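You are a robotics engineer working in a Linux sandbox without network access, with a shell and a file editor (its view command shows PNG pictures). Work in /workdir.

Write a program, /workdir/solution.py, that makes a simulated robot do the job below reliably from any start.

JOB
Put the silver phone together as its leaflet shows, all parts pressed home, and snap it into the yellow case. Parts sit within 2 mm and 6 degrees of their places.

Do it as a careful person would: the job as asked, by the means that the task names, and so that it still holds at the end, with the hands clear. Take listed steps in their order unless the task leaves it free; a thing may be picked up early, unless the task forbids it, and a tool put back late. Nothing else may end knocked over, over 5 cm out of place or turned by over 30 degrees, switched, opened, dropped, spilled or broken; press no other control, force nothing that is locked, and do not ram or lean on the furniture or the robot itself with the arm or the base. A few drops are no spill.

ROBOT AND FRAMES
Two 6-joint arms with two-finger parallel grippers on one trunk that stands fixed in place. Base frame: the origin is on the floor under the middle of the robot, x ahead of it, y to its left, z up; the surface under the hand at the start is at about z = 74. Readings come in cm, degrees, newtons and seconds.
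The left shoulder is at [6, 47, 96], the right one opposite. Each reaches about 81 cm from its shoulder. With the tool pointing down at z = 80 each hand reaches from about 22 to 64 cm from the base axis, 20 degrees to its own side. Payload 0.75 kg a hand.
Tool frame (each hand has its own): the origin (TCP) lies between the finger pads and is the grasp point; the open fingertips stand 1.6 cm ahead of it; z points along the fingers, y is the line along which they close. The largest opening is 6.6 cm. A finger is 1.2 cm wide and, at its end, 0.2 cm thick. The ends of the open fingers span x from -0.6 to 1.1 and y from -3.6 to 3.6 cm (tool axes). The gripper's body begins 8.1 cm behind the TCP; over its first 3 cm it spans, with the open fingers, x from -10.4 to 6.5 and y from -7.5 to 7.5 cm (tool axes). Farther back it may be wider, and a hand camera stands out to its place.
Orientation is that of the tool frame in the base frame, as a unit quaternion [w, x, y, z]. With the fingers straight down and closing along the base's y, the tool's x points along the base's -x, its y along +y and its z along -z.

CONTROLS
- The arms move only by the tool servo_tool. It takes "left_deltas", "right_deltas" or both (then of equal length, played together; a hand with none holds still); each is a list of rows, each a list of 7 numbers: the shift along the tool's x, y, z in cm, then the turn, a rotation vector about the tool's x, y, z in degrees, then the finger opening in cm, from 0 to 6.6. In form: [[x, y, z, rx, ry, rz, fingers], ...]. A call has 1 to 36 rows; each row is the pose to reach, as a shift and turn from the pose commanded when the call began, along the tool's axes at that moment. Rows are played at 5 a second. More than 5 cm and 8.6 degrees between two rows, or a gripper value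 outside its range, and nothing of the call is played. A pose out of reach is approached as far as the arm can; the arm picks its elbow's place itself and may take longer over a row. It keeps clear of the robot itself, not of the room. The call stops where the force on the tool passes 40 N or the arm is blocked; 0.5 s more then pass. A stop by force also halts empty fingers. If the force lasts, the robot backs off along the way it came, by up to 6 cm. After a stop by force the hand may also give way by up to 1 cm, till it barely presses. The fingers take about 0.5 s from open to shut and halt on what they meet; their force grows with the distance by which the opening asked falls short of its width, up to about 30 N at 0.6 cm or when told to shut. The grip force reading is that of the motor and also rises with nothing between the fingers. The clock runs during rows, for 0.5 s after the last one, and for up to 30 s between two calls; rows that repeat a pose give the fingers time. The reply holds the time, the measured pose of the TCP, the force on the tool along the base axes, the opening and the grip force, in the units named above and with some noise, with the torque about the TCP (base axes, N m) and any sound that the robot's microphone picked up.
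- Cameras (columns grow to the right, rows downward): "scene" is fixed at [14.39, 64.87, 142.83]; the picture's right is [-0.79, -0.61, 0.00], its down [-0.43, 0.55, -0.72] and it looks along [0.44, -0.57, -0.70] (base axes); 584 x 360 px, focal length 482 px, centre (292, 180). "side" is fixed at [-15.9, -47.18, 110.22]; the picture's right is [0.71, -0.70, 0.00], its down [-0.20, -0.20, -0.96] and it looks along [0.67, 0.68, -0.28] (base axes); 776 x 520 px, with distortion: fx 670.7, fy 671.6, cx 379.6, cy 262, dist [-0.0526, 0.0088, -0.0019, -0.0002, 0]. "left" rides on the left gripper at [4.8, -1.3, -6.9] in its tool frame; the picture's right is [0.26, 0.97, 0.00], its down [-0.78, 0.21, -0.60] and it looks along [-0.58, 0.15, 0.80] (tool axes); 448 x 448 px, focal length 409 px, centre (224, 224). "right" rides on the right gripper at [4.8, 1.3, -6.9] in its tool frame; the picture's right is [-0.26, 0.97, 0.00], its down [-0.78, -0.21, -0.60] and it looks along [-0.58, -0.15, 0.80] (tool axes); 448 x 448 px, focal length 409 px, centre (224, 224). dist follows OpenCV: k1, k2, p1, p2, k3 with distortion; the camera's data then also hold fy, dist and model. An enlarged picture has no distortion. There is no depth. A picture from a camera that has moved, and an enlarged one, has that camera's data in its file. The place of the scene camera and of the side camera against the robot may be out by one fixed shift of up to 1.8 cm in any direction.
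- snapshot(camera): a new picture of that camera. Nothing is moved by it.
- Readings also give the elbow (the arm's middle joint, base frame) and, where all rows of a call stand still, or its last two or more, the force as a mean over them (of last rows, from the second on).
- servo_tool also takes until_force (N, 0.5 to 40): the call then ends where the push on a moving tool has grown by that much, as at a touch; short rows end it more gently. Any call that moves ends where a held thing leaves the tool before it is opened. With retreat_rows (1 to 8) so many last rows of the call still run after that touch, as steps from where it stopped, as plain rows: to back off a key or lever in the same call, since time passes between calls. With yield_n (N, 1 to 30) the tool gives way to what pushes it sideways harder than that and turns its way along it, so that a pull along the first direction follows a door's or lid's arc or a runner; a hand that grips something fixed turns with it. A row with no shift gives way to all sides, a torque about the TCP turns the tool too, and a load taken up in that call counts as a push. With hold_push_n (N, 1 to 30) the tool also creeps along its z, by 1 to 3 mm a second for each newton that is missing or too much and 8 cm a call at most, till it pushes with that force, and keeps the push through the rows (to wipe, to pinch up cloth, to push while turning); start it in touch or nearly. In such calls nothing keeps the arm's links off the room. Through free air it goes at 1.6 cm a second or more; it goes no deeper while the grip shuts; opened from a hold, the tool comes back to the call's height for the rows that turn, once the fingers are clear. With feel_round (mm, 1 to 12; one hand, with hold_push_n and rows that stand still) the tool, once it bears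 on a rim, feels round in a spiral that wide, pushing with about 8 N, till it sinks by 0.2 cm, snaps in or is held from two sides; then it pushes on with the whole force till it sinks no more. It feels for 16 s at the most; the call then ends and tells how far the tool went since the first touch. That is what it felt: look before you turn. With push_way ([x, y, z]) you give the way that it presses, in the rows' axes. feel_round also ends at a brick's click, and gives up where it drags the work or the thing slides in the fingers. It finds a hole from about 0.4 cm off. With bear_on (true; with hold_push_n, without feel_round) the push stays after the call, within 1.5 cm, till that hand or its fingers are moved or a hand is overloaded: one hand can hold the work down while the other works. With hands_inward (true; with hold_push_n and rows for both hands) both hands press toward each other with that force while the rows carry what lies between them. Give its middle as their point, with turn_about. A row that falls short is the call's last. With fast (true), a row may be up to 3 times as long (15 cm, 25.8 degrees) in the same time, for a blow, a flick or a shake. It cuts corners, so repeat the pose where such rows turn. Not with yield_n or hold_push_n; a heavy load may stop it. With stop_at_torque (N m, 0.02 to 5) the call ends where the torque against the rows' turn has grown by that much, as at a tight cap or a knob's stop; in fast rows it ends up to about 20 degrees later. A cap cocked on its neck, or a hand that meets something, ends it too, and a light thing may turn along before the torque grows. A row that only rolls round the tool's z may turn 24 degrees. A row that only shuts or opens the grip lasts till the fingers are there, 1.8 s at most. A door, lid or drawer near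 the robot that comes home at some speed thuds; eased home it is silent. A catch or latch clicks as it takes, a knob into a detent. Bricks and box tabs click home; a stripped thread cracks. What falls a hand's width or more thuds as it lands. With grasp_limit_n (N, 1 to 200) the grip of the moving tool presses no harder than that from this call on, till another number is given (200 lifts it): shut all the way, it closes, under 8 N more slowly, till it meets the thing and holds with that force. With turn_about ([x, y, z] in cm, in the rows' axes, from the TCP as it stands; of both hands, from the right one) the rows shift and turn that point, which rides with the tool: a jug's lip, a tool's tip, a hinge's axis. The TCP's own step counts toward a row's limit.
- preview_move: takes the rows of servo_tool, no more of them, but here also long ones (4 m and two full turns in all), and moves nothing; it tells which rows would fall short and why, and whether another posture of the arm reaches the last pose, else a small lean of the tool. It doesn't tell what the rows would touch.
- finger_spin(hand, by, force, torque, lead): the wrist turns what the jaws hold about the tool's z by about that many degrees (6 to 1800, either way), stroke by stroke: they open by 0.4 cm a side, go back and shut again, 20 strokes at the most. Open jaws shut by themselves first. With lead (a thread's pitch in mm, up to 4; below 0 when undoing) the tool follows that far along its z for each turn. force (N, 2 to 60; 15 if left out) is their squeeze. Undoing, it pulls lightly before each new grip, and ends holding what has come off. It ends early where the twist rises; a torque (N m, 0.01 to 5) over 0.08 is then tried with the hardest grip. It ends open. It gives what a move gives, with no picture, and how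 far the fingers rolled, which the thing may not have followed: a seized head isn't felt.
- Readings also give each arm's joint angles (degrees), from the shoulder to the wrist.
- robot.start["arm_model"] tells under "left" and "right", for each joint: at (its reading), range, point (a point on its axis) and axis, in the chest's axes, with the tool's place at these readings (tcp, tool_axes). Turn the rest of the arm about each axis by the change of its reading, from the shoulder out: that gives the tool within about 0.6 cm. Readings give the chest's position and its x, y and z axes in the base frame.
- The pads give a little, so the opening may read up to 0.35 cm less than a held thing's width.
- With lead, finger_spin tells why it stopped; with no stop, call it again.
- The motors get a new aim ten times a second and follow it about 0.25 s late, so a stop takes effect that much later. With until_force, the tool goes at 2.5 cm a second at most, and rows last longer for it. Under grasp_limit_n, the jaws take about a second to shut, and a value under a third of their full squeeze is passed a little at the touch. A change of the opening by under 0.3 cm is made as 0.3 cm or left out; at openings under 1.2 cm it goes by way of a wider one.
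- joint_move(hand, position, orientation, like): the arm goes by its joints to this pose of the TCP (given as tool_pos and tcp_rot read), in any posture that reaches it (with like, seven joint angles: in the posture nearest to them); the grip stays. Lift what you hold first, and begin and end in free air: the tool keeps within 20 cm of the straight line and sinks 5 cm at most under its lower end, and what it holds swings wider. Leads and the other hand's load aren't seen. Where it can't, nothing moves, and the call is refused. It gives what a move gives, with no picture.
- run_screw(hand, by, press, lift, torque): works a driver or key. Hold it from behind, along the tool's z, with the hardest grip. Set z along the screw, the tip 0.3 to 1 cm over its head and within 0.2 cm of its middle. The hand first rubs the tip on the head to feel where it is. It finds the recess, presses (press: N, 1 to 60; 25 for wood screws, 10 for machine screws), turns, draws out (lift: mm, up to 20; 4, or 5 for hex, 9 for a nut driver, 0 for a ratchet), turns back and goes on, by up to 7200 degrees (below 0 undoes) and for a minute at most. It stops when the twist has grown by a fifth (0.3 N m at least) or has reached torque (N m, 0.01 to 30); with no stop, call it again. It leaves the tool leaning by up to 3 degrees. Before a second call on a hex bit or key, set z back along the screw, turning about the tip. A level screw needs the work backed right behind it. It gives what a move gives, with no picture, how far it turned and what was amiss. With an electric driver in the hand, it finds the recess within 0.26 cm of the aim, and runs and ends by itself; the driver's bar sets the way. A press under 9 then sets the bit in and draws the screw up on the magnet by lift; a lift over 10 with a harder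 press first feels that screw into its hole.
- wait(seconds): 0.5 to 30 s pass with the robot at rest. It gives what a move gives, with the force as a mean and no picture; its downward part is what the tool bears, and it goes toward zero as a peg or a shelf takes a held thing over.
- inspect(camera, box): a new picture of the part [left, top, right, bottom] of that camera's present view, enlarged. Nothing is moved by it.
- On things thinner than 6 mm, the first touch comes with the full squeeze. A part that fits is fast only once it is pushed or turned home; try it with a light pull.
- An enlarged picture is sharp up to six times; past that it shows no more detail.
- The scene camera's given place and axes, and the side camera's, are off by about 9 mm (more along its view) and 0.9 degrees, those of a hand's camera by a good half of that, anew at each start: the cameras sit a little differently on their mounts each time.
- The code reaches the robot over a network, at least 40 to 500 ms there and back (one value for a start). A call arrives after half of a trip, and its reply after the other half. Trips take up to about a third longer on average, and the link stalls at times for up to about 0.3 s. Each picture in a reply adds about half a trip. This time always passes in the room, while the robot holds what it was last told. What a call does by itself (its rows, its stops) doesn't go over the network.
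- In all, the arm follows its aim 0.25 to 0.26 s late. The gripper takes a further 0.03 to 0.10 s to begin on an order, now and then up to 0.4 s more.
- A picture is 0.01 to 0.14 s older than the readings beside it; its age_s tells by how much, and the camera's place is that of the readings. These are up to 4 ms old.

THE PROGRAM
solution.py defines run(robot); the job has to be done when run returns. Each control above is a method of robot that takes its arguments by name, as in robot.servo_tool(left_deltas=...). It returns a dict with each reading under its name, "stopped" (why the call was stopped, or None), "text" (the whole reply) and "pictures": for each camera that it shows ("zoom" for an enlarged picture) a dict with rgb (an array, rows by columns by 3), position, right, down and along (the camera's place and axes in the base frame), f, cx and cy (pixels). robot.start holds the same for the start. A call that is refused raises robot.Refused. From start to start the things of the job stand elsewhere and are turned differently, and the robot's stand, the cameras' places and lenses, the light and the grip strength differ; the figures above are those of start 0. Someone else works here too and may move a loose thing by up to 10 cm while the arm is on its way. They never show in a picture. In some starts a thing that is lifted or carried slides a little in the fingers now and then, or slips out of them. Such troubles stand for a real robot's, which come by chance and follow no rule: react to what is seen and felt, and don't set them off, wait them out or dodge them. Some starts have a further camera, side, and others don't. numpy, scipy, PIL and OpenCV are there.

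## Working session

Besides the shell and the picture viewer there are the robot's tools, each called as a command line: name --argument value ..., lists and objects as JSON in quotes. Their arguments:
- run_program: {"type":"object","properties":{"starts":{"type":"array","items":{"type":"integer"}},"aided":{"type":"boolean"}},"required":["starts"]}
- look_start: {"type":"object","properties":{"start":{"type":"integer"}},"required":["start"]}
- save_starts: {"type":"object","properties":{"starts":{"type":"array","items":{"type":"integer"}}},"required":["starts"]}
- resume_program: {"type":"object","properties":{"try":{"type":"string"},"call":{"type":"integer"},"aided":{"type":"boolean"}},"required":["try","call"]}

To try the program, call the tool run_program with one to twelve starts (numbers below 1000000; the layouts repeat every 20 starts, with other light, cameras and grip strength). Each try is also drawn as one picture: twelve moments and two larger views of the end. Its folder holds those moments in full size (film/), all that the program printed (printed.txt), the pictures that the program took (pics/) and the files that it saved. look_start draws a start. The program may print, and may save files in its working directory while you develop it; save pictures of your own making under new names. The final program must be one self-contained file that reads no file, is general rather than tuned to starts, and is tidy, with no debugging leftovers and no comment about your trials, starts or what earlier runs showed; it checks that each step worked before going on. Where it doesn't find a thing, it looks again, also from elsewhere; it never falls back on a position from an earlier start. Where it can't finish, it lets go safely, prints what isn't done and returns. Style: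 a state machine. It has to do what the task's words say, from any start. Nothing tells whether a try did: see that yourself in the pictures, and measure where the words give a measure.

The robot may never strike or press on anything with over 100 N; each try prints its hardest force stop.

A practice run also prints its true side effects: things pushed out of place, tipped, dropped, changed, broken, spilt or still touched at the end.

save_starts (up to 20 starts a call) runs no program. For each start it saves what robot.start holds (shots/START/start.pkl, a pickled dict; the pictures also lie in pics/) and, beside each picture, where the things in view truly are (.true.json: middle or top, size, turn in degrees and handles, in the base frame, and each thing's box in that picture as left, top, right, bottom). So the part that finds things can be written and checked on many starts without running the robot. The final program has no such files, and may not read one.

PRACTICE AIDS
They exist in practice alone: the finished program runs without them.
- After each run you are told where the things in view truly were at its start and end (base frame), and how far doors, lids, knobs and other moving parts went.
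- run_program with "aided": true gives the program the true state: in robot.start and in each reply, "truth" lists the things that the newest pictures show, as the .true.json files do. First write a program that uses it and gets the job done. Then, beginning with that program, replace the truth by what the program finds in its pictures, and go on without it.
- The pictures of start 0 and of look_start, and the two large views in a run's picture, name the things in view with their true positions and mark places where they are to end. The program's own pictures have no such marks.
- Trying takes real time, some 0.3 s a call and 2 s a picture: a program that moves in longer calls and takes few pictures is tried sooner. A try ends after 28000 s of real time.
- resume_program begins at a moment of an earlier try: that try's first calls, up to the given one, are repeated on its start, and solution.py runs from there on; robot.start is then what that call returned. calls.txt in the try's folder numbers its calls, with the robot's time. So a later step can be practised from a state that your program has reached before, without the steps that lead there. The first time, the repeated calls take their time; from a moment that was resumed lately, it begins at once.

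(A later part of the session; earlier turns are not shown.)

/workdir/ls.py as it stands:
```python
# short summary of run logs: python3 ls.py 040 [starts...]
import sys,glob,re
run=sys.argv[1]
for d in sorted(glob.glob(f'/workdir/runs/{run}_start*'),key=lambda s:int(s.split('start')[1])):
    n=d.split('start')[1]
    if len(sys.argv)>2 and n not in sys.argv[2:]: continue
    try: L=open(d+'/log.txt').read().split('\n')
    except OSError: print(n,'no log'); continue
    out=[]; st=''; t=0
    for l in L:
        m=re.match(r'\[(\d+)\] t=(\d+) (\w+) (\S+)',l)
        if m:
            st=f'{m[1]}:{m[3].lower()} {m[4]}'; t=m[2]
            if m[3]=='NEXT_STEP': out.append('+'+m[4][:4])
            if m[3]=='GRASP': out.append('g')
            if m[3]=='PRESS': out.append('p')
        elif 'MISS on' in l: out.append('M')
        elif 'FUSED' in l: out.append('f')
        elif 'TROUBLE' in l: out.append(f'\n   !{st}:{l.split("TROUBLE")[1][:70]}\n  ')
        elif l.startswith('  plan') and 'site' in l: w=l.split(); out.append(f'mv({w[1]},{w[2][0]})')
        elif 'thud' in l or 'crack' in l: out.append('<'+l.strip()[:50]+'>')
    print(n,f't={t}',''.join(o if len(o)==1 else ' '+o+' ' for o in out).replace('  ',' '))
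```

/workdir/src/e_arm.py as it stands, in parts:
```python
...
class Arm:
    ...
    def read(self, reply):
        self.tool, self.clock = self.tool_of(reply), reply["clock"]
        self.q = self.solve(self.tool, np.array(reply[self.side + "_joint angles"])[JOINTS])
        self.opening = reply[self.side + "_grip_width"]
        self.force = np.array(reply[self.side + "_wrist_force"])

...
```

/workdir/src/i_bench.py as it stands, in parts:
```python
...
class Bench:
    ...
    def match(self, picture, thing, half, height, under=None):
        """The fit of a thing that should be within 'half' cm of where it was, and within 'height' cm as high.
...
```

```bash
cd /workdir && python3 ls.py 060; awk '/CHOOSE shield/,/CHOOSE earpiece/' runs/060_start44/log.txt | cut -c1-220; grep -n "shield" runs/060_start44/log.txt | tail -3
```

```text
40 t=2122  mv(frame,l) ggfp +logi gfp +shie g 
  !198:lower earpiece: stopped in row 14 (left hand): the held thing left the tool; the comm
  gfpf +earp ggfp +came 
  !290:choose charger: the charging board is nowhere to be seen
  
  !502:choose charger: the charging board is nowhere to be seen
  
  !710:choose charger: the charging board is nowhere to be seen
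  
  !918:choose charger: the charging board is nowhere to be seen
  
  !1126:choose charger: the charging board is nowhere to be seen
  
  !1337:choose charger: the charging board is nowhere to be seen
  
  !1546:choose charger: the charging board is nowhere to be seen
  
41 t=847  mv(battery,l) g mv(frame,l) ggfp +logi gfp +shie gfpf +earp gfp +came gfp +char gfpf +moto gfpf +spea gfp +batt gp +scre mv(case,l) ggp +fram 
43 t=851  mv(frame,r) ggfp +logi gfgfp +shie gfpf +earp gfp +came gfp +char gfpf +moto gfpf +spea gfp +batt gp +scre mv(case,r) gggp +fram 
44 t=852  mv(frame,r) ggfp +logi gfp +shie gfpf +earp gfp +came gfp +char gfpf +moto gfpf +spea mv(case,r) gg 
  !415:grasp battery: the battery isn't where it was
  gfp +batt gp +scre gp +fram 
46 t=806  mv(frame,l) ggfp +logi gfp +shie gfpf +earp gfp +came gfp +char gfpf +moto gfpf +spea gfp +batt gp +scre mv(case,l) gggp +fram 
49 t=846  mv(frame,r) ggfp +logi gfp +shie gfpf +earp gfp +came gfp +char gfpf +moto gfpf +spea gfp +batt gp +scre gp +fram 
50 t=749  mv(frame,r) ggfp +logi gfp +shie gfpf +earp gggfp +came gfp +char gfpf +moto gfpf +spea g 
  !375:grasp battery: the fingers can't get beside the battery
  gfp +batt gp +scre gp +fram 
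52 t=773 gfp +logi gfp +shie gfpf +earp gfp +came gfp +char gfgfg 
  !361:grasp motor: the fingers can't get beside the vibration motor
  fg 
  !382:grasp motor: stopped in row 3 (left hand): the held thing left the tool; the comma
  fg 
  !404:grasp motor: the fingers missed the vibration motor
  fg 
  !427:grasp motor: stopped in row 5 (left hand): the held thing left the tool; the comma
  f
[133] t=198 CHOOSE shield
  plan shield left turn 90 at [-0.   -0.3  -0.18] lean 0 room 1.4 bite 0.29 cost 1.88 seat cpu 0.2
[133] t=198 GRASP shield
  [136] see shield s0.84 v1.00 (48.73,10.04,75.21) yaw -76.2 tilt 0.4 moved [-0.08 -0.02 -0.09  0.37  0.11 -0.09] true [49.5, 10.1] z[75.3, 75.4] yaw -76.0 tilt 0
  [138] see shield s0.85 v1.00 (48.72,10.02,75.26) yaw -75.8 tilt 0.2 moved [-0.01 -0.01 -0.03 -0.12  0.15  0.3 ] true [49.5, 10.1] z[75.3, 75.4] yaw -76.0 tilt 0
  [138] ease 0 calls [-0.07 -0.04  0.01 -0.21] -> [-0.07 -0.04  0.01 -0.21] 0.006480002589739797
  [141] ease 2 calls [-0.02  0.12 -0.23 -0.1 ] -> [-0.05  0.07 -0.01  0.15] 0.007747904759028756
  [142] follow shield s0.88 v1.00 [-0.   -0.01  0.   -0.22  0.15  0.05]
  [147] held s0.89 v0.77 moved [-0.01  0.07 -0.08  0.63  0.68  0.47] opening 1.85 (48.45,10.16,77.50) yaw -75.5 tilt 2.1 true [49.2, 10.2] z[77.5, 77.7] yaw -76.0 tilt 1
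[147] t=219 LOWER shield
  [149] see frame s0.98 v0.40 (29.94,-1.63,74.08) yaw -83.6 tilt 0.0 moved [ 0.02 -0.08  0.04  0.02  0.02  0.02] true [30.8, -1.5] z[74.0, 74.6] yaw -84.0 tilt 0
  [151] held s0.88 v0.78 moved [ 0.   -0.01  0.02  1.06 -0.68 -0.05] opening 1.85 (29.47,1.29,77.89) yaw -83.7 tilt 1.1 true [30.3, 1.4] z[77.9, 78.0] yaw -84.0 tilt 1
  [154] held s0.88 v0.77 moved [ 0.   -0.02  0.02  0.72 -0.94 -0.34] opening 1.85 (29.42,1.16,74.86) yaw -83.9 tilt 1.3 true [30.2, 1.3] z[74.8, 75.0] yaw -84.0 tilt 1
  [154] follow frame s0.98 v0.21 [ 0.03 -0.   -0.02 -0.02 -0.2  -0.03]
  [157] ease 3 calls [ 0.1   0.05 -0.26 -0.27] -> [ 0.03  0.    0.04 -0.27] 0.03720666815934237
[159] t=234 CHECK shield
  [161] see frame s0.97 v0.44 (29.94,-1.61,74.07) yaw -83.5 tilt 0.2 moved [-0.02 -0.01  0.03 -0.15 -0.05  0.13] true [30.7, -1.5] z[74.0, 74.6] yaw -83.0 tilt 0
  [161] see shield s0.87 v1.00 (29.52,1.24,74.59) yaw -83.7 tilt 2.8 moved [-0.    0.02 -0.04  2.91 -0.33 -0.16] true [30.3, 1.3] z[74.5, 74.7] yaw -84.0 tilt 0
  [164] see frame s0.99 v0.59 (29.97,-1.59,74.08) yaw -83.5 tilt 0.0 moved [-0.02  0.03  0.04  0.05 -0.03  0.02] true [30.7, -1.5] z[74.0, 74.6] yaw -83.0 tilt 0
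  [164] see shield s0.77 v1.00 (29.51,1.23,74.54) yaw -84.0 tilt 1.8 moved [ 0.02 -0.05 -0.08 -3.83  2.1  -0.37] true [30.3, 1.3] z[74.5, 74.7] yaw -84.0 tilt 0
  FUSED [ 0.02  0.    0.13  2.91 -0.51 -0.18] [ 0.04 -0.04  0.07 -0.99  1.56 -0.49] => [ 0.02 -0.01  0.17  1.23  1.54  0.08] true [30.3, 1.3] z[74.5, 74.7] yaw -84.0 tilt 0
  LIE shield [ 0.02 -0.01  0.17  1.23  1.54  0.08] true tilt 0
[164] t=243 PRESS shield
  [169] ease 2 calls [-0.05  0.07 -0.35 -0.1 ] -> [ 0.03 -0.06 -0.   -0.01] 0.10087180698262443
  [171] heard: snap
  [171] bear 14.0 [-0.05  0.06  0.2 ] low 0.05 [-3.4  3.8 17.2]
[172] t=257 CHECK shield
  [174] see frame s1.00 v0.61 (29.94,-1.57,74.06) yaw -83.5 tilt 0.1 moved [-0.02 -0.02  0.02 -0.03 -0.08 -0.  ] true [30.7, -1.5] z[74.0, 74.6] yaw -83.0 tilt 0
  [174] see shield s0.82 v1.00 (29.52,1.30,74.54) yaw -83.8 tilt 1.0 moved [ 0.    0.01  0.06 -0.28  0.99 -0.24] true [30.3, 1.4] z[74.5, 74.7] yaw -84.0 tilt 0
  LIE shield [ 0.    0.01  0.09 -0.28  0.99 -0.24] true tilt 0
[174] t=259 NEXT_STEP shield
[174] t=259 CHOOSE earpiece
87:  [174] see shield s0.82 v1.00 (29.52,1.30,74.54) yaw -83.8 tilt 1.0 moved [ 0.    0.01  0.06 -0.28  0.99 -0.24] true [30.3, 1.4] z[74.5, 74.7] yaw -84.0 tilt 0
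88:  LIE shield [ 0.    0.01  0.09 -0.28  0.99 -0.24] true tilt 0
89:[174] t=259 NEXT_STEP shield
```

```bash
cd /workdir && awk '/CHOOSE motor/,0' runs/060_start52/log.txt | cut -c1-220
```

```text
[288] t=479 CHOOSE motor
  plan motor right turn 0 at [ 0.3  -0.    0.07] lean 0 room 1.4 bite 0.29 cost 0.80 seat cpu 0.0
[288] t=479 GRASP motor
  [293] see motor s0.97 v1.00 (30.19,-17.42,75.33) yaw -27.5 tilt 0.0 moved [-0.02  0.    0.03  0.02 -0.05  0.01] true [30.6, -17.6] z[75.3, 75.7] yaw -28.0 tilt 0
  [295] see motor s0.90 v1.00 (30.20,-17.40,75.30) yaw -27.4 tilt 0.1 moved [-0.    0.02 -0.    0.1   0.03  0.1 ] true [30.6, -17.6] z[75.3, 75.7] yaw -28.0 tilt 0
  [295] ease 0 calls [ 0.09  0.02 -0.08 -0.11] -> [ 0.09  0.02 -0.08 -0.11] -0.08013303431037855
  [297] ease 1 calls [ 0.   -0.11 -0.05  0.2 ] -> [-0.02  0.03  0.02 -0.05] 0.019928390490505876
  [298] follow motor s0.90 v1.00 [-0.03 -0.01  0.04  0.13  0.05  0.  ]
  [303] held s0.90 v0.76 moved [ 0.   -0.   -0.05  0.74  0.2  -0.03] opening 1.1 (30.12,-17.44,77.54) yaw -27.3 tilt 1.2 true [30.5, -17.6] z[77.5, 77.9] yaw -28.0 tilt 1
[303] t=507 LOWER motor
  [305] see frame s0.94 v0.36 (31.95,7.88,74.05) yaw -90.3 tilt 0.1 moved [-0.03  0.04  0.01 -0.02 -0.07 -0.05] true [32.8, 7.7] z[74.0, 74.6] yaw -91.0 tilt 0
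  [307] held s1.00 v0.76 moved [-0.    0.    0.01  0.19  0.07  0.16] opening 1.1 (30.08,2.66,77.77) yaw -90.2 tilt 0.1 true [30.8, 2.5] z[77.8, 78.2] yaw -91.0 tilt 1
  [310] held s0.97 v0.75 moved [ 0.    0.   -0.01  0.29  0.01 -0.11] opening 1.07 (30.17,2.71,74.57) yaw -90.3 tilt 0.3 true [30.9, 2.5] z[74.6, 75.0] yaw -91.0 tilt 1
  [310] follow frame s0.89 v0.16 [ 0.01  0.01 -0.02  0.13  0.1   0.04]
  [325] ease 15 calls [ 0.   -0.03 -0.1  -0.01] -> [ 0.   -0.01 -0.06 -0.01] 0.1549925385642581
  [326] held s0.92 v0.75 moved [ 0.    0.   -0.    0.22 -1.14  0.13] opening 1.07 (30.17,2.70,74.52) yaw -90.2 tilt 1.1 true [30.9, 2.5] z[74.5, 74.9] yaw -91.0 tilt 1
  [326] see frame s0.90 v0.16 (31.83,7.67,74.03) yaw -91.1 tilt 0.1 moved [ 0.2  -0.11 -0.01  0.14  0.04 -0.76] true [32.6, 7.5] z[74.0, 74.6] yaw -92.0 tilt 0
  [326] follow frame s0.25 v0.16 [ 0.2  -0.13  0.01  0.03  0.01 -0.78]
  [331] ease 5 calls [-0.22 -0.19 -0.06  0.88] -> [0.02 0.01 0.06 0.06] 0.09655845510566508
[333] t=554 CHECK motor
  [335] see frame s0.85 v0.26 (31.60,7.34,74.02) yaw -92.2 tilt 0.1 moved [ 0.39 -0.26 -0.02  0.12 -0.04 -1.13] true [32.4, 7.1] z[74.0, 74.6] yaw -93.0 tilt 0
  [335] see motor s0.98 v1.00 (29.80,2.21,74.27) yaw -90.5 tilt 15.6 moved [-0.05  0.19  0.   15.27  1.85  1.67] true [30.5, 2.0] z[74.1, 74.8] yaw -91.0 tilt 15
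  [338] see frame s0.87 v0.28 (31.61,7.27,73.98) yaw -92.1 tilt 0.5 moved [ 0.07  0.02 -0.02 -0.13 -0.51  0.04] true [32.4, 7.1] z[74.0, 74.6] yaw -93.0 tilt 0
  [338] see motor s1.00 v1.00 (29.83,2.16,74.29) yaw -90.7 tilt 16.1 moved [-0.02  0.   -0.01  0.38  0.87 -0.43] true [30.5, 2.0] z[74.1, 74.8] yaw -91.0 tilt 15
  FUSED [ 0.    0.16  0.14 15.41  1.88  1.61] [-0.01  0.17  0.15 16.04  2.77  1.34] => [-0.01  0.17  0.16 15.85  2.32  1.51] true [30.5, 2.0] z[74.1, 74.8] yaw -91.0 tilt 15
  LIE motor [-0.01  0.17  0.16 15.85  2.32  1.51] true tilt 15
[338] t=565 SET_RIGHT motor
[338] t=565 CHOOSE motor
  plan motor left turn 0 at [-0.3  -0.    0.23] lean -12 room 0.7 bite 0.19 cost 5.05 seat cpu 0.1
[338] t=565 GRASP motor
  [343] see frame s0.82 v0.36 (31.57,7.31,74.05) yaw -92.1 tilt 0.2 moved [-0.01 -0.04  0.04  0.18  0.15  0.04] true [32.4, 7.1] z[74.0, 74.6] yaw -93.0 tilt 0
  [345] see frame s0.85 v0.31 (31.55,7.30,74.05) yaw -92.2 tilt 0.0 moved [ 0.01 -0.03  0.05 -0.01  0.06 -0.  ] true [32.4, 7.1] z[74.0, 74.6] yaw -93.0 tilt 0
  [345] ease 0 calls [-0.06 -0.01 -0.16  0.18] -> [-0.06 -0.01 -0.16  0.18] -0.15524351850635298
  [349] ease 3 calls [ 0.   -0.02 -0.22  0.04] -> [-0.04 -0.08  0.01 -0.22] 0.009330196293774407
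  [350] follow frame s0.93 v0.23 [ 0.01  0.02 -0.02 -0.04  0.04 -0.  ]
  [353] ease 2 calls [-0.17  0.04 -0.01  1.42] -> [-0.01  0.04 -0.02  0.04] 0.03157630640528453
[355] t=598 CHECK motor
  [358] see frame s0.80 v0.27 (31.55,7.33,74.02) yaw -92.6 tilt 0.4 moved [-0.02 -0.01  0.01  0.34 -0.12 -0.37] true [32.4, 7.2] z[74.0, 74.6] yaw -94.0 tilt 0
  [358] see motor s0.92 v1.00 (29.68,2.19,74.23) yaw -92.5 tilt 7.8 moved [-0.01  0.17 -0.07  7.37  1.27  0.07] true [30.4, 2.1] z[74.1, 74.8] yaw -93.0 tilt 14
  [361] see frame s0.82 v0.40 (31.56,7.33,74.01) yaw -92.7 tilt 0.4 moved [-0.    0.01 -0.    0.27 -0.26 -0.16] true [32.4, 7.2] z[74.0, 74.6] yaw -94.0 tilt 0
  [361] see motor s1.00 v1.00 (29.73,2.25,74.25) yaw -92.1 tilt 14.9 moved [-0.06  0.05  0.02  6.33  2.38  0.35] true [30.4, 2.1] z[74.1, 74.8] yaw -93.0 tilt 14
  FUSED [0.02 0.12 0.1  7.32 1.37 0.08] [-0.03  0.18  0.11 14.32  3.27  0.64] => [-0.    0.14  0.16  9.46  2.27  0.61] true [30.4, 2.1] z[74.1, 74.8] yaw -93.0 tilt 14
  LIE motor [-0.    0.14  0.16  9.46  2.27  0.61] true tilt 14
[361] t=609 SET_RIGHT motor
[361] t=609 CHOOSE motor
  plan motor left turn 180 at [-0.3  -0.    0.23] lean 12 room 0.7 bite 0.19 cost 5.00 seat cpu 0.2
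[361] t=609 GRASP motor
  [363] see frame s0.92 v0.75 (31.54,7.33,74.03) yaw -92.7 tilt 0.3 moved [-0.   -0.01  0.01 -0.28 -0.06 -0.01] true [32.4, 7.2] z[74.0, 74.6] yaw -94.0 tilt 0
  [365] see frame s0.89 v0.60 (31.54,7.34,74.02) yaw -92.7 tilt 0.2 moved [-0.01 -0.02  0.   -0.22 -0.07 -0.04] true [32.4, 7.2] z[74.0, 74.6] yaw -94.0 tilt 0
  [365] ease 0 calls [ 0.04  0.02 -0.19 -0.07] -> [ 0.04  0.02 -0.19 -0.07] -0.18750138636033853
  [370] ease 4 calls [ 0.14  0.09 -0.26 -0.23] -> [ 0.02  0.11 -0.21 -0.03] inf
  [371] follow frame s0.93 v0.45 [-0.01  0.09  0.01 -0.17 -0.    0.53]
  [375] ease 4 calls [ 0.16  0.1  -0.2  -0.58] -> [-0.04  0.07 -0.23  0.13] inf
  [376] follow frame s0.93 v0.45 [-0.08  0.06 -0.02  0.08  0.08  0.33]
  TROUBLE the fingers can't get beside the vibration motor
[376] t=632 BACK_OFF motor
[377] t=634 CHOOSE motor
  plan motor left turn 180 at [-0.3  -0.    0.23] lean 12 room 0.7 bite 0.19 cost 5.00 seat cpu 0.0
[377] t=634 CHECK motor
  [379] see frame s0.79 v0.27 (31.73,7.46,73.96) yaw -91.7 tilt 0.5 moved [-0.13  0.18 -0.06 -0.1  -0.47  1.02] true [32.6, 7.3] z[74.0, 74.6] yaw -93.0 tilt 0
  [379] see motor s0.95 v1.00 (29.98,2.31,74.30) yaw -91.4 tilt 15.1 moved [ 0.    0.    0.04 14.98  2.79 -0.43] true [30.7, 2.2] z[74.1, 74.8] yaw -92.0 tilt 14
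  [382] see frame s0.85 v0.33 (31.76,7.42,74.02) yaw -91.8 tilt 0.3 moved [0.01 0.07 0.01 0.32 0.07 0.05] true [32.6, 7.3] z[74.0, 74.6] yaw -93.0 tilt 0
  [382] see motor s1.00 v1.00 (30.02,2.28,74.30) yaw -91.1 tilt 18.3 moved [ 0.01 -0.04  0.01  2.55 -0.41  0.36] true [30.7, 2.2] z[74.1, 74.8] yaw -92.0 tilt 14
  FUSED [ 0.01  0.17  0.19 15.02  2.89  0.22] [-0.01  0.18  0.18 17.83  1.99  0.63] => [-0.    0.18  0.17 16.55  2.81  0.41] true [30.7, 2.2] z[74.1, 74.8] yaw -92.0 tilt 14
  LIE motor [-0.    0.18  0.17 16.55  2.81  0.41] true tilt 14
[382] t=644 SET_RIGHT motor
[382] t=644 CHOOSE motor
  plan motor left turn 0 at [-0.3  -0.    0.22] lean -12 room 0.7 bite 0.20 cost 6.53 seat cpu 0.1
[382] t=644 GRASP motor
  [384] see frame s0.85 v0.37 (31.74,7.44,74.04) yaw -91.7 tilt 0.2 moved [-0.02  0.01  0.02  0.15  0.22  0.08] true [32.6, 7.3] z[74.0, 74.6] yaw -93.0 tilt 0
  [386] see frame s0.85 v0.31 (31.71,7.43,74.03) yaw -91.8 tilt 0.1 moved [ 0.01 -0.02  0.02 -0.08  0.13  0.02] true [32.6, 7.3] z[74.0, 74.6] yaw -93.0 tilt 0
  [386] ease 0 calls [-0.12  0.01 -0.11  0.32] -> [-0.12  0.01 -0.11  0.32] -0.11283619137705614
  [390] ease 3 calls [-0.    0.07 -0.26 -0.14] -> [ 0.02 -0.07 -0.04 -0.06] -0.04464153848262242
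  [391] follow frame s0.94 v0.23 [ 0.01 -0.01 -0.01 -0.04 -0.   -0.03]
  [393] stopped: stopped in row 3 (left hand): the held thing left the tool; the commanded pose is now the measured one
  TROUBLE stopped in row 3 (left hand): the held thing left the tool; the commanded pose is now the measured one
[393] t=661 BACK_OFF motor
[396] t=666 CHOOSE motor
  [399] see motor s0.99 v1.00 (29.90,1.90,73.82) yaw -89.2 tilt 21.9 moved [  0.37   0.24  -0.65  18.83 -11.89   2.7 ] true [30.3, 2.0] z[74.1, 74.8] yaw -90.0 tilt 12
  plan motor left turn 0 at [-0.3  -0.    0.22] lean -12 room 0.7 bite 0.20 cost 6.53 seat cpu 0.4
[399] t=668 CHECK motor
  [401] see frame s0.81 v0.29 (31.56,7.19,74.01) yaw -93.1 tilt 0.4 moved [ 0.25 -0.15 -0.01  0.34 -0.16 -1.32] true [32.4, 7.0] z[74.0, 74.6] yaw -94.0 tilt 0
  [401] see motor s0.87 v1.00 (29.68,1.88,73.85) yaw -88.3 tilt 19.2 moved [-0.18  0.08  0.05 -4.68 -0.15  2.7 ] true [30.3, 2.0] z[74.1, 74.8] yaw -90.0 tilt 12
  [404] see frame s0.82 v0.38 (31.58,7.18,74.02) yaw -93.4 tilt 0.4 moved [ 0.08 -0.02 -0.    0.2  -0.32 -0.29] true [32.4, 7.0] z[74.0, 74.6] yaw -94.0 tilt 0
  [404] see motor s0.68 v1.00 (29.72,2.29,73.88) yaw -90.5 tilt 17.1 moved [-0.47  0.11  0.08 -0.54  2.54 -2.07] true [30.3, 2.0] z[74.1, 74.8] yaw -90.0 tilt 12
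  FUSED [  0.21   0.17  -0.27  14.27 -12.22   4.78] [-0.21  0.19 -0.27 13.61 -9.7   2.86] => [  0.02   0.11   0.32   8.03 -16.88   4.1 ] true [30.3, 2.0] z[74.1, 74.8] yaw -90.0 tilt 12
  LIE motor [  0.02   0.11   0.32   8.03 -16.88   4.1 ] true tilt 12
[404] t=679 SET_RIGHT motor
[404] t=679 CHOOSE motor
  plan motor left turn 180 at [ 0.3  -0.    0.13] lean -12 room 0.3 bite 0.29 cost 3.12 seat cpu 0.2
[404] t=679 GRASP motor
  [406] see frame s0.87 v0.75 (31.56,7.17,74.07) yaw -93.3 tilt 0.3 moved [ 0.03 -0.02  0.06 -0.09 -0.19  0.01] true [32.4, 7.0] z[74.0, 74.6] yaw -94.0 tilt 0
  [408] see frame s0.84 v0.55 (31.59,7.19,74.06) yaw -93.3 tilt 0.2 moved [-0.01  0.02  0.04 -0.1  -0.07  0.01] true [32.4, 7.0] z[74.0, 74.6] yaw -94.0 tilt 0
  [411] ease 2 calls [-0.03 -0.07 -0.21 -0.06] -> [-0.    0.02 -0.03  0.11] -0.025355931558536327
  [413] ease 2 calls [-0.    0.02 -0.57  0.11] -> [ 0.04  0.04 -0.04 -0.21] -0.036615377148123684
  [414] follow frame s0.91 v0.43 [-0.01 -0.01 -0.01 -0.09  0.01 -0.01]
  TROUBLE the fingers missed the vibration motor
[416] t=697 BACK_OFF motor
[418] t=700 CHOOSE motor
  [422] see motor s0.99 v1.00 (29.86,1.90,73.88) yaw -89.5 tilt 21.3 moved [ 0.02  0.1  -0.68  9.87  5.1  -2.18] true [30.3, 2.0] z[74.1, 74.8] yaw -90.0 tilt 12
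  plan motor left turn 180 at [ 0.3  -0.    0.13] lean -12 room 0.3 bite 0.29 cost 3.12 seat cpu 0.4
[422] t=707 CHECK motor
  [424] see frame s0.82 v0.29 (31.57,7.18,74.01) yaw -93.2 tilt 0.4 moved [ 0.02 -0.01 -0.01  0.29 -0.09  0.12] true [32.4, 7.0] z[74.0, 74.6] yaw -94.0 tilt 0
  [424] see motor s0.87 v1.00 (29.68,1.86,73.85) yaw -88.5 tilt 20.0 moved [ 0.02 -0.17  0.03 -3.15 -1.31  1.52] true [30.3, 2.0] z[74.1, 74.8] yaw -90.0 tilt 12
  [427] see frame s0.82 v0.38 (31.59,7.18,74.02) yaw -93.4 tilt 0.4 moved [ 0.    0.02  0.    0.2  -0.25 -0.13] true [32.4, 7.0] z[74.0, 74.6] yaw -94.0 tilt 0
  [427] see motor s0.63 v1.00 (29.74,2.32,73.83) yaw -90.8 tilt 17.0 moved [-0.45  0.07  0.06 -0.75  3.89 -2.6 ] true [30.3, 2.0] z[74.1, 74.8] yaw -90.0 tilt 12
  FUSED [  0.22   0.17  -0.28  14.76 -13.02   4.65] [-0.23  0.2  -0.32 14.   -9.01  2.5 ] => [  0.01   0.1    0.35   7.42 -17.05   3.71] true [30.3, 2.0] z[74.1, 74.8] yaw -90.0 tilt 12
  LIE motor [  0.01   0.1    0.35   7.42 -17.05   3.71] true tilt 12
[427] t=719 SET_RIGHT motor
[427] t=719 CHOOSE motor
  plan motor left turn 0 at [ 0.3  -0.    0.09] lean 0 room 0.3 bite 0.27 cost 2.53 seat cpu 0.2
[427] t=719 GRASP motor
  [430] see frame s0.84 v0.32 (31.58,7.20,74.03) yaw -93.2 tilt 0.1 moved [-0.02 -0.01  0.01  0.09  0.16  0.16] true [32.4, 7.0] z[74.0, 74.6] yaw -94.0 tilt 0
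  [432] see frame s0.86 v0.31 (31.59,7.22,74.01) yaw -93.2 tilt 0.1 moved [-0.02  0.01 -0.01 -0.07  0.12 -0.01] true [32.4, 7.0] z[74.0, 74.6] yaw -94.0 tilt 0
  [440] ease 7 calls [ 0.05  0.01 -0.26 -0.28] -> [ 0.01  0.02 -0.   -0.03] 0.09410864200312119
  [444] ease 4 calls [ 0.01  0.02 -0.52 -0.03] -> [-0.03 -0.05  0.01  0.04] 0.0063664757213359735
  [445] follow frame s0.90 v0.24 [ 0.05 -0.02 -0.   -0.01 -0.03  0.  ]
  [449] stopped: stopped in row 5 (left hand): the held thing left the tool; the commanded pose is now the measured one
  TROUBLE stopped in row 5 (left hand): the held thing left the tool; the commanded pose is now the measured one
[449] t=756 BACK_OFF motor
[451] t=759 CHOOSE motor
  [454] see motor s1.00 v1.00 (29.49,1.91,73.83) yaw 88.0 tilt 20.8 moved [ -0.72  -0.49  -3.76   7.02 -16.06 175.37] true [29.9, 2.0] z[74.1, 74.8] yaw -93.0 tilt 12
  plan motor left turn 0 at [ 0.3  -0.    0.09] lean 0 room 0.3 bite 0.27 cost 2.53 seat cpu 0.4
[454] t=762 CHECK motor
  [456] see frame s0.82 v0.29 (31.41,7.12,74.03) yaw -95.9 tilt 0.3 moved [ 0.11 -0.18  0.01  0.24  0.01 -2.72] true [32.2, 7.0] z[74.0, 74.6] yaw -97.0 tilt 0
  [456] see motor s0.87 v1.00 (29.26,1.91,73.87) yaw 88.8 tilt 18.4 moved [ 0.01 -0.21 -0.03  4.28  0.49  3.98] true [29.9, 2.0] z[74.1, 74.8] yaw -93.0 tilt 12
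  [459] see frame s0.83 v0.38 (31.44,7.12,74.02) yaw -96.1 tilt 0.3 moved [-0.    0.03  0.01  0.17 -0.2  -0.12] true [32.2, 7.0] z[74.0, 74.6] yaw -97.0 tilt 0
  [459] see motor s0.65 v1.00 (29.34,2.32,73.89) yaw 86.7 tilt 16.8 moved [ 0.4  -0.05  0.07  0.08 -2.28 -2.2 ] true [29.9, 2.0] z[74.1, 74.8] yaw -93.0 tilt 12
  FUSED [   0.21    0.17   -0.26   18.56   20.48 -173.1 ] [  -0.2     0.19   -0.25   15.01   20.68 -175.35] => [   0.01    0.11    0.31   24.02   10.9  -173.48] true [29.9, 2.0] z[74.1, 74.8] yaw -93.0 tilt 12
  LIE motor [   0.01    0.11    0.31   24.02   10.9  -173.48] true tilt 12
[459] t=773 SET_RIGHT motor
```

```bash
cd /workdir && for s in 44 49 41 46 43 50; do echo == $s; awk '/CHECK logic/,/CHOOSE earpiece/' runs/060_start$s/log.txt | grep -E "bear|heard|LIE|see shield|see logic" | grep -v "z\[75" | cut -c1-200; done; ls runs/060_start44 | head -80 | tr '\n' ' '
```

```text
== 44
  [120] see logic s0.98 v0.86 (29.63,1.25,74.29) yaw -83.1 tilt 0.2 moved [-0.02  0.01 -0.09  0.38  0.01  0.53] true [30.5, 1.3] z[74.2, 74.5] yaw -83.0 tilt 0
  [123] see logic s0.95 v0.92 (29.68,1.26,74.30) yaw -83.1 tilt 0.6 moved [ 0.01 -0.   -0.03 -0.08 -0.41 -0.02] true [30.5, 1.3] z[74.2, 74.5] yaw -83.0 tilt 0
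  LIE logic [ 0.01 -0.    0.13  0.13 -0.34  0.53] true tilt 0
  [128] bear 14.0 [-0.03  0.17  0.08] low 0.02 [ 2.3 -5.1 18.4]
  [129] heard: snap
  [130] bear 21.0 [-0.03  0.17 -0.03] low -0.07 [ 3.7 -8.8 27.1]
  [133] see logic s0.92 v0.84 (29.68,1.26,74.11) yaw -83.7 tilt 0.4 moved [ 0.   -0.02 -0.08 -0.29  0.21 -0.05] true [30.4, 1.3] z[74.1, 74.4] yaw -84.0 tilt 0
  LIE logic [ 0.   -0.02 -0.05 -0.29  0.21 -0.05] true tilt 0
  [161] see shield s0.87 v1.00 (29.52,1.24,74.59) yaw -83.7 tilt 2.8 moved [-0.    0.02 -0.04  2.91 -0.33 -0.16] true [30.3, 1.3] z[74.5, 74.7] yaw -84.0 tilt 0
  [164] see shield s0.77 v1.00 (29.51,1.23,74.54) yaw -84.0 tilt 1.8 moved [ 0.02 -0.05 -0.08 -3.83  2.1  -0.37] true [30.3, 1.3] z[74.5, 74.7] yaw -84.0 tilt 0
  LIE shield [ 0.02 -0.01  0.17  1.23  1.54  0.08] true tilt 0
  [171] heard: snap
  [171] bear 14.0 [-0.05  0.06  0.2 ] low 0.05 [-3.4  3.8 17.2]
  [174] see shield s0.82 v1.00 (29.52,1.30,74.54) yaw -83.8 tilt 1.0 moved [ 0.    0.01  0.06 -0.28  0.99 -0.24] true [30.3, 1.4] z[74.5, 74.7] yaw -84.0 tilt 0
  LIE shield [ 0.    0.01  0.09 -0.28  0.99 -0.24] true tilt 0
== 49
  [120] see logic s0.98 v1.00 (29.47,2.73,74.37) yaw -80.0 tilt 0.2 moved [-0.05  0.01 -0.11  0.37  0.3   0.18] true [29.8, 2.9] z[74.2, 74.5] yaw -80.0 tilt 0
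  [123] see logic s0.91 v1.00 (29.53,2.76,74.35) yaw -80.0 tilt 0.8 moved [-0.    0.01 -0.09  0.19 -0.88  0.03] true [29.8, 2.9] z[74.2, 74.5] yaw -80.0 tilt 0
  LIE logic [ 0.01 -0.02  0.15  0.15 -0.28  0.17] true tilt 0
  [127] heard: snap
  [128] bear 14.0 [-0.09  0.11  0.03] low -0.01 [ 0.5 -2.  17.3]
  [131] see logic s0.90 v1.00 (29.54,2.76,74.19) yaw -80.1 tilt 0.7 moved [ 0.01 -0.02 -0.06 -0.29 -0.45  0.19] true [29.8, 3.0] z[74.1, 74.4] yaw -80.0 tilt 0
  LIE logic [ 0.01 -0.02 -0.03 -0.29 -0.45  0.19] true tilt 0
  [162] see shield s0.78 v1.00 (29.48,2.67,74.68) yaw -80.2 tilt 2.7 moved [-0.06  0.03 -0.02  2.87 -0.53  0.04] true [29.8, 2.9] z[74.5, 74.7] yaw -80.0 tilt 0
  [165] see shield s0.81 v1.00 (29.47,2.67,74.60) yaw -80.1 tilt 1.8 moved [-0.02 -0.02 -0.12 -3.3   2.39  0.12] true [29.8, 2.9] z[74.5, 74.7] yaw -80.0 tilt 0
  LIE shield [-0.02  0.02  0.17  1.5   1.47  0.74] true tilt 0
  [169] heard: snap
  [170] bear 14.0 [-0.09  0.07  0.05] low 0.04 [ 2.9 -6.  20.8]
  [173] see shield s0.85 v1.00 (29.46,2.68,74.45) yaw -80.3 tilt 1.0 moved [ 0.02 -0.04 -0.06 -0.52  0.78  0.07] true [29.7, 2.9] z[74.4, 74.5] yaw -80.0 tilt 0
  LIE shield [ 0.02 -0.04 -0.03 -0.52  0.78  0.07] true tilt 0
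== 41
  [137] see logic s0.99 v0.97 (31.78,5.80,74.30) yaw -96.1 tilt 0.6 moved [ 0.02  0.01 -0.06  0.55 -0.4  -0.04] true [31.4, 5.6] z[74.2, 74.5] yaw -96.0 tilt 0
  [140] see logic s0.89 v1.00 (31.81,5.81,74.32) yaw -96.1 tilt 0.4 moved [ 0.   -0.01 -0.03 -0.2   0.2  -0.04] true [31.4, 5.6] z[74.2, 74.5] yaw -96.0 tilt 0
  LIE logic [ 0.03 -0.01  0.14  0.16 -0.33 -0.05] true tilt 0
  [144] heard: snap
  [145] bear 14.0 [-0.02  0.11  0.06] low -0.05 [ 2.5 -5.1 20.4]
  [148] see logic s0.93 v0.92 (31.81,5.82,74.16) yaw -96.1 tilt 0.2 moved [ 0.   -0.01 -0.04 -0.13  0.31 -0.07] true [31.4, 5.7] z[74.1, 74.4] yaw -96.0 tilt 0
  LIE logic [ 0.   -0.01 -0.01 -0.13  0.31 -0.07] true tilt 0
  [182] see shield s0.80 v1.00 (31.63,5.82,74.63) yaw -95.3 tilt 2.5 moved [-0.    0.05  0.01 -0.76  2.58  0.2 ] true [31.2, 5.7] z[74.5, 74.7] yaw -96.0 tilt 0
  [185] see shield s0.74 v1.00 (31.68,5.87,74.70) yaw -96.1 tilt 5.2 moved [-0.03  0.02  0.05 -3.27  0.89 -0.86] true [31.2, 5.7] z[74.5, 74.7] yaw -96.0 tilt 0
  LIE shield [-0.    0.02  0.15 -1.54  2.36 -0.11] true tilt 0
  [189] heard: snap
  [190] bear 14.0 [-0.03 -0.05  0.03] low -0.01 [ 0.  -0.2 18.4]
  [193] see shield s0.74 v1.00 (31.61,5.87,74.45) yaw -96.2 tilt 6.7 moved [ 0.   -0.   -0.03 -5.76  3.61 -0.71] true [31.2, 5.7] z[74.4, 74.5] yaw -96.0 tilt 0
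  LIE shield [ 0.   -0.    0.   -5.76  3.61 -0.71] true tilt 0
== 46
  [123] see logic s0.89 v1.00 (34.13,4.50,74.20) yaw -84.6 tilt 0.5 moved [ 0.05 -0.02  0.09  0.01 -0.35  0.15] true [33.3, 4.6] z[74.2, 74.5] yaw -85.0 tilt 0
  [126] see logic s0.84 v1.00 (34.15,4.47,74.19) yaw -84.7 tilt 0.5 moved [-0.    0.01  0.05 -0.02 -0.29 -0.16] true [33.3, 4.6] z[74.2, 74.5] yaw -85.0 tilt 0
  LIE logic [ 0.02  0.01  0.15  0.38 -0.46  0.12] true tilt 0
  [131] heard: snap
  [132] bear 14.0 [0.02 0.   0.03] low 0.08 [ 3.4 -3.2 20. ]
  [135] see logic s0.85 v1.00 (34.07,4.47,74.04) yaw -84.6 tilt 0.1 moved [ 0.   -0.02 -0.02  0.01 -0.26  0.15] true [33.2, 4.6] z[74.1, 74.4] yaw -85.0 tilt 0
  LIE logic [ 0.   -0.02  0.01  0.01 -0.26  0.15] true tilt 0
  [163] see shield s0.80 v1.00 (34.14,4.57,74.50) yaw -84.0 tilt 4.8 moved [ 0.02 -0.03  0.08  4.29  1.82  0.83] true [33.3, 4.7] z[74.5, 74.7] yaw -85.0 tilt 0
  [166] see shield s0.71 v1.00 (34.15,4.57,74.56) yaw -85.1 tilt 4.5 moved [-0.01  0.    0.1  -8.28  0.15 -1.33] true [33.3, 4.7] z[74.5, 74.7] yaw -85.0 tilt 0
  LIE shield [-0.02  0.01  0.15  1.42  0.67  0.64] true tilt 0
  [170] heard: snap
  [171] bear 14.0 [-0.04  0.04  0.1 ] low 0.12 [ 0.6 -1.9 20.4]
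  [174] see shield s0.81 v1.00 (34.12,4.51,74.32) yaw -84.9 tilt 3.3 moved [ 0.01 -0.04 -0.04 -0.56  3.12  0.1 ] true [33.3, 4.7] z[74.4, 74.5] yaw -85.0 tilt 0
  LIE shield [ 0.01 -0.04 -0.01 -0.56  3.12  0.1 ] true tilt 0
== 43
  [120] see logic s0.97 v1.00 (30.44,1.72,74.28) yaw -89.9 tilt 0.4 moved [-0.02 -0.04 -0.04  0.35 -0.38  0.25] true [30.0, 2.1] z[74.2, 74.5] yaw -90.0 tilt 0
  [123] see logic s0.90 v1.00 (30.47,1.77,74.24) yaw -90.1 tilt 1.3 moved [ 0.   -0.02 -0.03 -0.11 -0.62 -0.16] true [30.0, 2.1] z[74.2, 74.5] yaw -90.0 tilt 0
  LIE logic [ 0.01 -0.02  0.14  0.15 -0.68  0.27] true tilt 0
  [127] heard: snap
  [128] bear 14.0 [-0.02  0.08  0.05] low 0.02 [ 3.5 -7.4 21.2]
  [131] see logic s0.90 v1.00 (30.47,1.77,74.10) yaw -89.9 tilt 0.2 moved [ 0.01 -0.03 -0.06 -0.1   0.06  0.37] true [30.0, 2.2] z[74.1, 74.4] yaw -90.0 tilt 0
  LIE logic [ 0.01 -0.03 -0.03 -0.1   0.06  0.37] true tilt 0
  [163] see shield s0.84 v1.00 (30.37,1.81,74.59) yaw -84.3 tilt 1.7 moved [-0.05  0.03 -0.02  1.61  0.05  5.73] true [29.9, 2.2] z[74.5, 74.7] yaw -85.0 tilt 0
  [166] see shield s0.81 v1.00 (30.38,1.84,74.54) yaw -84.4 tilt 0.9 moved [ 0.02 -0.03 -0.05 -2.16  0.92 -0.14] true [29.9, 2.2] z[74.5, 74.7] yaw -85.0 tilt 0
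  LIE shield [-0.03  0.    0.18  0.82  1.02  6.15] true tilt 0
  [185] see shield s0.86 v1.00 (30.34,1.77,74.58) yaw -89.9 tilt 1.1 moved [-0.04  0.03 -0.01  1.1   0.55  0.01] true [29.9, 2.2] z[74.5, 74.7] yaw -90.0 tilt 0
  [188] see shield s0.75 v1.00 (30.32,1.77,74.51) yaw -90.3 tilt 1.0 moved [ 0.01 -0.01 -0.06 -1.74  0.29 -0.4 ] true [29.9, 2.2] z[74.5, 74.7] yaw -90.0 tilt 0
  LIE shield [-0.02  0.01  0.18  0.47  1.14  0.01] true tilt 0
  [194] heard: snap
  [195] bear 14.0 [0.01 0.03 0.07] low 0.05 [ 2.7 -4.9 23.3]
  [198] see shield s0.83 v1.00 (30.28,1.75,74.36) yaw -90.2 tilt 1.9 moved [ 0.02 -0.06 -0.1  -0.91  1.75 -0.32] true [29.9, 2.2] z[74.4, 74.5] yaw -90.0 tilt 0
  LIE shield [ 0.02 -0.06 -0.07 -0.91  1.75 -0.32] true tilt 0
== 50
  [121] see logic s0.88 v0.98 (29.70,0.01,74.23) yaw -85.8 tilt 1.0 moved [ 0.01  0.01  0.02  0.08  0.64 -0.15] true [29.6, -0.3] z[74.2, 74.5] yaw -86.0 tilt 0
  [124] see logic s0.90 v1.00 (29.74,0.05,74.23) yaw -85.8 tilt 1.3 moved [ 0.01 -0.01  0.01  0.03 -2.04  0.08] true [29.6, -0.3] z[74.2, 74.5] yaw -86.0 tilt 0
  LIE logic [-0.   -0.03  0.16  0.22 -0.39 -0.01] true tilt 0
  [128] heard: snap
  [129] bear 14.0 [-0.01  0.1  -0.01] low -0.05 [ 4.1 -9.  19.1]
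  [132] see logic s0.88 v0.98 (29.75,0.06,74.11) yaw -85.7 tilt 0.3 moved [-0.   -0.01 -0.    0.18  0.15  0.1 ] true [29.6, -0.3] z[74.1, 74.4] yaw -86.0 tilt 0
  LIE logic [-0.   -0.01  0.03  0.18  0.15  0.1 ] true tilt 0
  [156] see shield s0.80 v1.00 (29.61,0.11,74.51) yaw -84.4 tilt 2.0 moved [ 0.04  0.05 -0.02  0.71 -1.75  0.84] true [29.4, -0.2] z[74.5, 74.7] yaw -84.0 tilt 0
  [159] see shield s0.71 v1.00 (29.57,0.11,74.51) yaw -83.9 tilt 0.8 moved [ 0.03 -0.05 -0.02 -1.92  1.92  0.41] true [29.4, -0.2] z[74.5, 74.7] yaw -84.0 tilt 0
  LIE shield [-0.02 -0.01  0.18  0.03  0.21  1.57] true tilt 0
  [163] heard: snap
  [164] bear 14.0 [0.03 0.   0.11] low -0.06 [ 0.7 -0.3 17. ]
  [167] see shield s0.81 v1.00 (29.60,0.16,74.45) yaw -84.1 tilt 1.6 moved [0.01 0.   0.04 0.32 1.54 1.35] true [29.4, -0.2] z[74.4, 74.5] yaw -84.0 tilt 0
  LIE shield [0.01 0.   0.07 0.32 1.54 1.35] true tilt 0
calls.txt ck_0.pkl ck_105.pkl ck_117.pkl ck_123.pkl ck_131.pkl ck_133.pkl ck_147.pkl ck_159.pkl ck_164.pkl ck_172.pkl ck_174.pkl ck_189.pkl ck_206.pkl ck_211.pkl ck_219.pkl ck_224.pkl ck_236.pkl ck_247.pkl ck_252.pkl ck_258.pkl ck_260.pkl ck_273.pkl ck_288.pkl ck_293.pkl ck_299.pkl ck_301.pkl ck_314.pkl ck_325.pkl ck_330.pkl ck_336.pkl ck_341.pkl ck_355.pkl ck_370.pkl ck_375.pkl ck_381.pkl ck_386.pkl ck_402.pkl ck_412.pkl ck_415.pkl ck_418.pkl ck_422.pkl ck_434.pkl ck_451.pkl ck_457.pkl ck_463.pkl ck_465.pkl ck_467.pkl ck_479.pkl ck_493.pkl ck_495.pkl ck_507.pkl ck_509.pkl ck_512.pkl ck_527.pkl ck_541.pkl ck_543.pkl ck_550.pkl ck_552.pkl ck_67.pkl ck_80.pkl ck_92.pkl film film.png log.txt pics printed.txt rec.pkl s0000_survey_logic.jpg s0067_grasp_logic.jpg s0080_lower_logic.jpg s0092_grasp_logic.jpg s0105_lower_logic.jpg s0117_check_logic.jpg s0131_check_logic.jpg s0133_grasp_shield.jpg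 s0147_lower_shield.jpg s0159_check_shield.jpg s0172_check_shield.jpg s0174_grasp_earpiece.jpg 
```

```bash
cd /workdir && sed -n '166,176p' runs/060_start44/calls.txt | cut -c1-600; grep -h -B1 -A1 "heard: snap" runs/0[4-6]*/log.txt | grep -E "heard|bear" | awk '/heard/{h=$1;next} /bear/{ if(h!=""){gsub(/[][]/,"",h); b=$1; gsub(/[][]/,"",b); print (b==h?"late":"early"); h=""} }' | sort | uniq -c
python3 - <<'P'
import glob,re
for f in sorted(glob.glob('/workdir/runs/0[4-6]*/log.txt')):
    L=open(f).read().split('\n')
    for i,l in enumerate(L):
        m=re.match(r'  \[(\d+)\] heard: snap',l)
        if m and i+1<len(L) and L[i+1].startswith(f'  [{m[1]}] bear'):
            nxt=[x for x in L[i:i+8] if 'see' in x and 'see frame' not in x][:1]
            print(f.split('/')[3],L[i+1][:70],nxt and (nxt[0].split()[2],nxt[0][-45:]))
P
```

```text
166 247.8 s servo_tool
167 249.4 s servo_tool
168 251.0 s servo_tool
169 252.4 s servo_tool
170 254.7 s servo_tool
171 256.0 s servo_tool
172 257.4 s servo_tool
173 258.9 s servo_tool
174 259.1 s inspect
175 264.1 s servo_tool
176 265.3 s servo_tool
    184 early
     12 late
047_start13   [583] bear 14.0 [0.   0.05 0.14] low 0.16 [ 2.9  2.7 20.1] ('case', 'e [41.5, -9.7] z[74.0, 74.9] yaw -78.0 tilt 0')
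047_start4   [534] bear 14.0 [0.03 0.03 0.08] low 0.05 [ 0.9  0.4 18.9] ('battery', 'e [32.0, -3.7] z[74.1, 74.5] yaw -84.0 tilt 0')
047_start4   [805] bear 14.0 [ 0.   -0.29 -0.01] low -0.04 [ 5.8  3.5 20.4] ('case', 'ue [46.4, -7.0] z[74.0, 74.9] yaw 99.0 tilt 0')
049_start1   [620] bear 21.0 [-0.01  0.02 -0.04] low 0.00 [ 2.1 -2.7 22.5] ('case', 'ue [34.4, 19.8] z[74.0, 74.9] yaw 92.0 tilt 0')
051_start16   [584] bear 14.0 [-0.11  0.1   0.01] low 0.09 [ 1.  -1.7 20.5] ('case', 'e [38.2, 12.5] z[74.0, 74.9] yaw 116.0 tilt 0')
053_start17   [124] bear 14.0 [0.02 0.14 0.04] low 0.09 [ 1.8 -3.5 21.2] ('logic', 'ue [31.3, 0.2] z[74.1, 74.4] yaw -68.0 tilt 0')
053_start18   [597] bear 21.0 [-0.09  0.12  0.02] low 0.04 [ 4.  -4.3 19.9] ('case', 'e [32.5, 13.0] z[74.0, 75.5] yaw 151.0 tilt 2')
053_start8   [564] bear 14.0 [0.08 0.01 0.02] low 0.07 [ 3.5  2.3 20.1] ('case', '[38.5, -12.9] z[74.0, 74.9] yaw -132.0 tilt 0')
060_start41   [530] bear 21.0 [-0.19  0.11 -0.02] low 0.02 [ 1.4 -2.5 22.4] ('screen', 'ue [30.8, 2.9] z[74.6, 74.8] yaw -96.0 tilt 0')
060_start44   [171] bear 14.0 [-0.05  0.06  0.2 ] low 0.05 [-3.4  3.8 17.2] ('shield', 'ue [30.3, 1.4] z[74.5, 74.7] yaw -84.0 tilt 0')
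060_start49   [459] bear 21.0 [0.07 0.14 0.2 ] low 0.02 [-0.1 -1.  22.7] ('screen', 'e [30.0, -0.2] z[74.6, 74.8] yaw -80.0 tilt 0')
```

```bash
cd /workdir && tail -22 runs/053_start18/log.txt | cut -c1-200
cat > solution.py <<'P'
import numpy as np
def show(r,tag):
    t=[x for x in r.get('truth',[]) if 'shield' in x['name']]
    print(tag,r.get('clock'),r.get('left_tool_pos'),r.get('left_wrist_force'),[(x['centre'],x['foot_top_z'],x.get('tilt')) for x in t],[l for l in r.get('text','').split('\n') if 'heard' in l])
def run(robot):
    show(robot.start,'start')
    for k in range(3):
        show(robot.snapshot(camera='left'),'snap')
        show(robot.wait(seconds=0.5),'wait')
    for k in range(6):
        show(robot.servo_tool(left_deltas=[[0,0,-0.5,0,0,0,0]]*2),'up')
        show(robot.snapshot(camera='left'),'snap')
P
```

```text
[575] t=913 LOWER frame
  [578] see case s1.00 v0.46 (32.95,12.75,74.28) yaw 152.2 tilt 2.1 moved [-0.55 -0.1  -0.17  5.66  0.42 -0.22] true [32.7, 13.1] z[74.0, 75.5] yaw 153.0 tilt 2
  [581] held s0.99 v0.39 moved [ 0.01 -0.   -0.   -0.07  0.14  0.02] opening 5.72 (32.77,12.84,77.13) yaw 152.3 tilt 2.2 true [32.5, 13.2] z[76.8, 78.1] yaw 153.0 tilt 2
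  [584] held s0.97 v0.39 moved [ 0.02  0.   -0.01  0.02  0.14 -0.08] opening 5.72 (32.77,12.77,75.34) yaw 152.1 tilt 2.3 true [32.5, 13.2] z[75.0, 76.3] yaw 153.0 tilt 3
  [585] ease 1 calls [ 0.18 -0.02 -0.01 -0.07] -> [ 0.02 -0.03 -0.08 -0.08] -0.01459907213063616
[587] t=929 CHECK frame
  [589] see case s1.00 v0.66 (32.81,12.50,74.25) yaw 150.7 tilt 2.2 moved [-0.    0.27  0.    0.12  0.05 -1.44] true [32.6, 12.9] z[74.0, 75.4] yaw 151.0 tilt 2
  [589] see frame s0.96 v0.55 (32.82,12.47,74.54) yaw 150.5 tilt 1.8 moved [-0.01  0.03 -0.04 -0.12  0.32 -0.26] true [32.6, 12.8] z[74.3, 75.5] yaw 151.0 tilt 2
  LIE frame [-0.01  0.02  0.13 -0.13  0.49 -0.18] true tilt 2
[589] t=930 PRESS frame
  [593] ease 1 calls [ 0.12  0.02 -0.09  0.18] -> [-0.02  0.01 -0.08  0.04] -0.07522164227144401
  [595] bear 14.0 [-0.05  0.01  0.12] low 0.09 [ 1.6 -2.4 18.4]
  [597] heard: snap
  [597] bear 21.0 [-0.09  0.12  0.02] low 0.04 [ 4.  -4.3 19.9]
[598] t=946 CHECK frame
  [600] see case s1.00 v0.67 (32.81,12.63,74.24) yaw 150.7 tilt 2.2 moved [ 0.07 -0.11 -0.01 -0.01 -0.01 -0.02] true [32.5, 13.0] z[74.0, 75.5] yaw 151.0 tilt 2
  [600] see frame s0.97 v0.55 (32.93,12.53,74.53) yaw 150.6 tilt 2.4 moved [-0.15  0.03  0.11 -0.11 -0.14 -0.05] true [32.5, 13.0] z[74.2, 75.3] yaw 151.0 tilt 2
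  LIE frame [-0.15  0.03  0.14 -0.11 -0.14 -0.05] true tilt 2
[600] t=948 NEXT_STEP frame
[600] t=948 CHOOSE -
  plan frame left turn 0 at [2.4  0.   0.54] lean 0 room 0.7 bite 0.08 cost 12.03 seat cpu 0.0
[600] t=948 FINISH -
```

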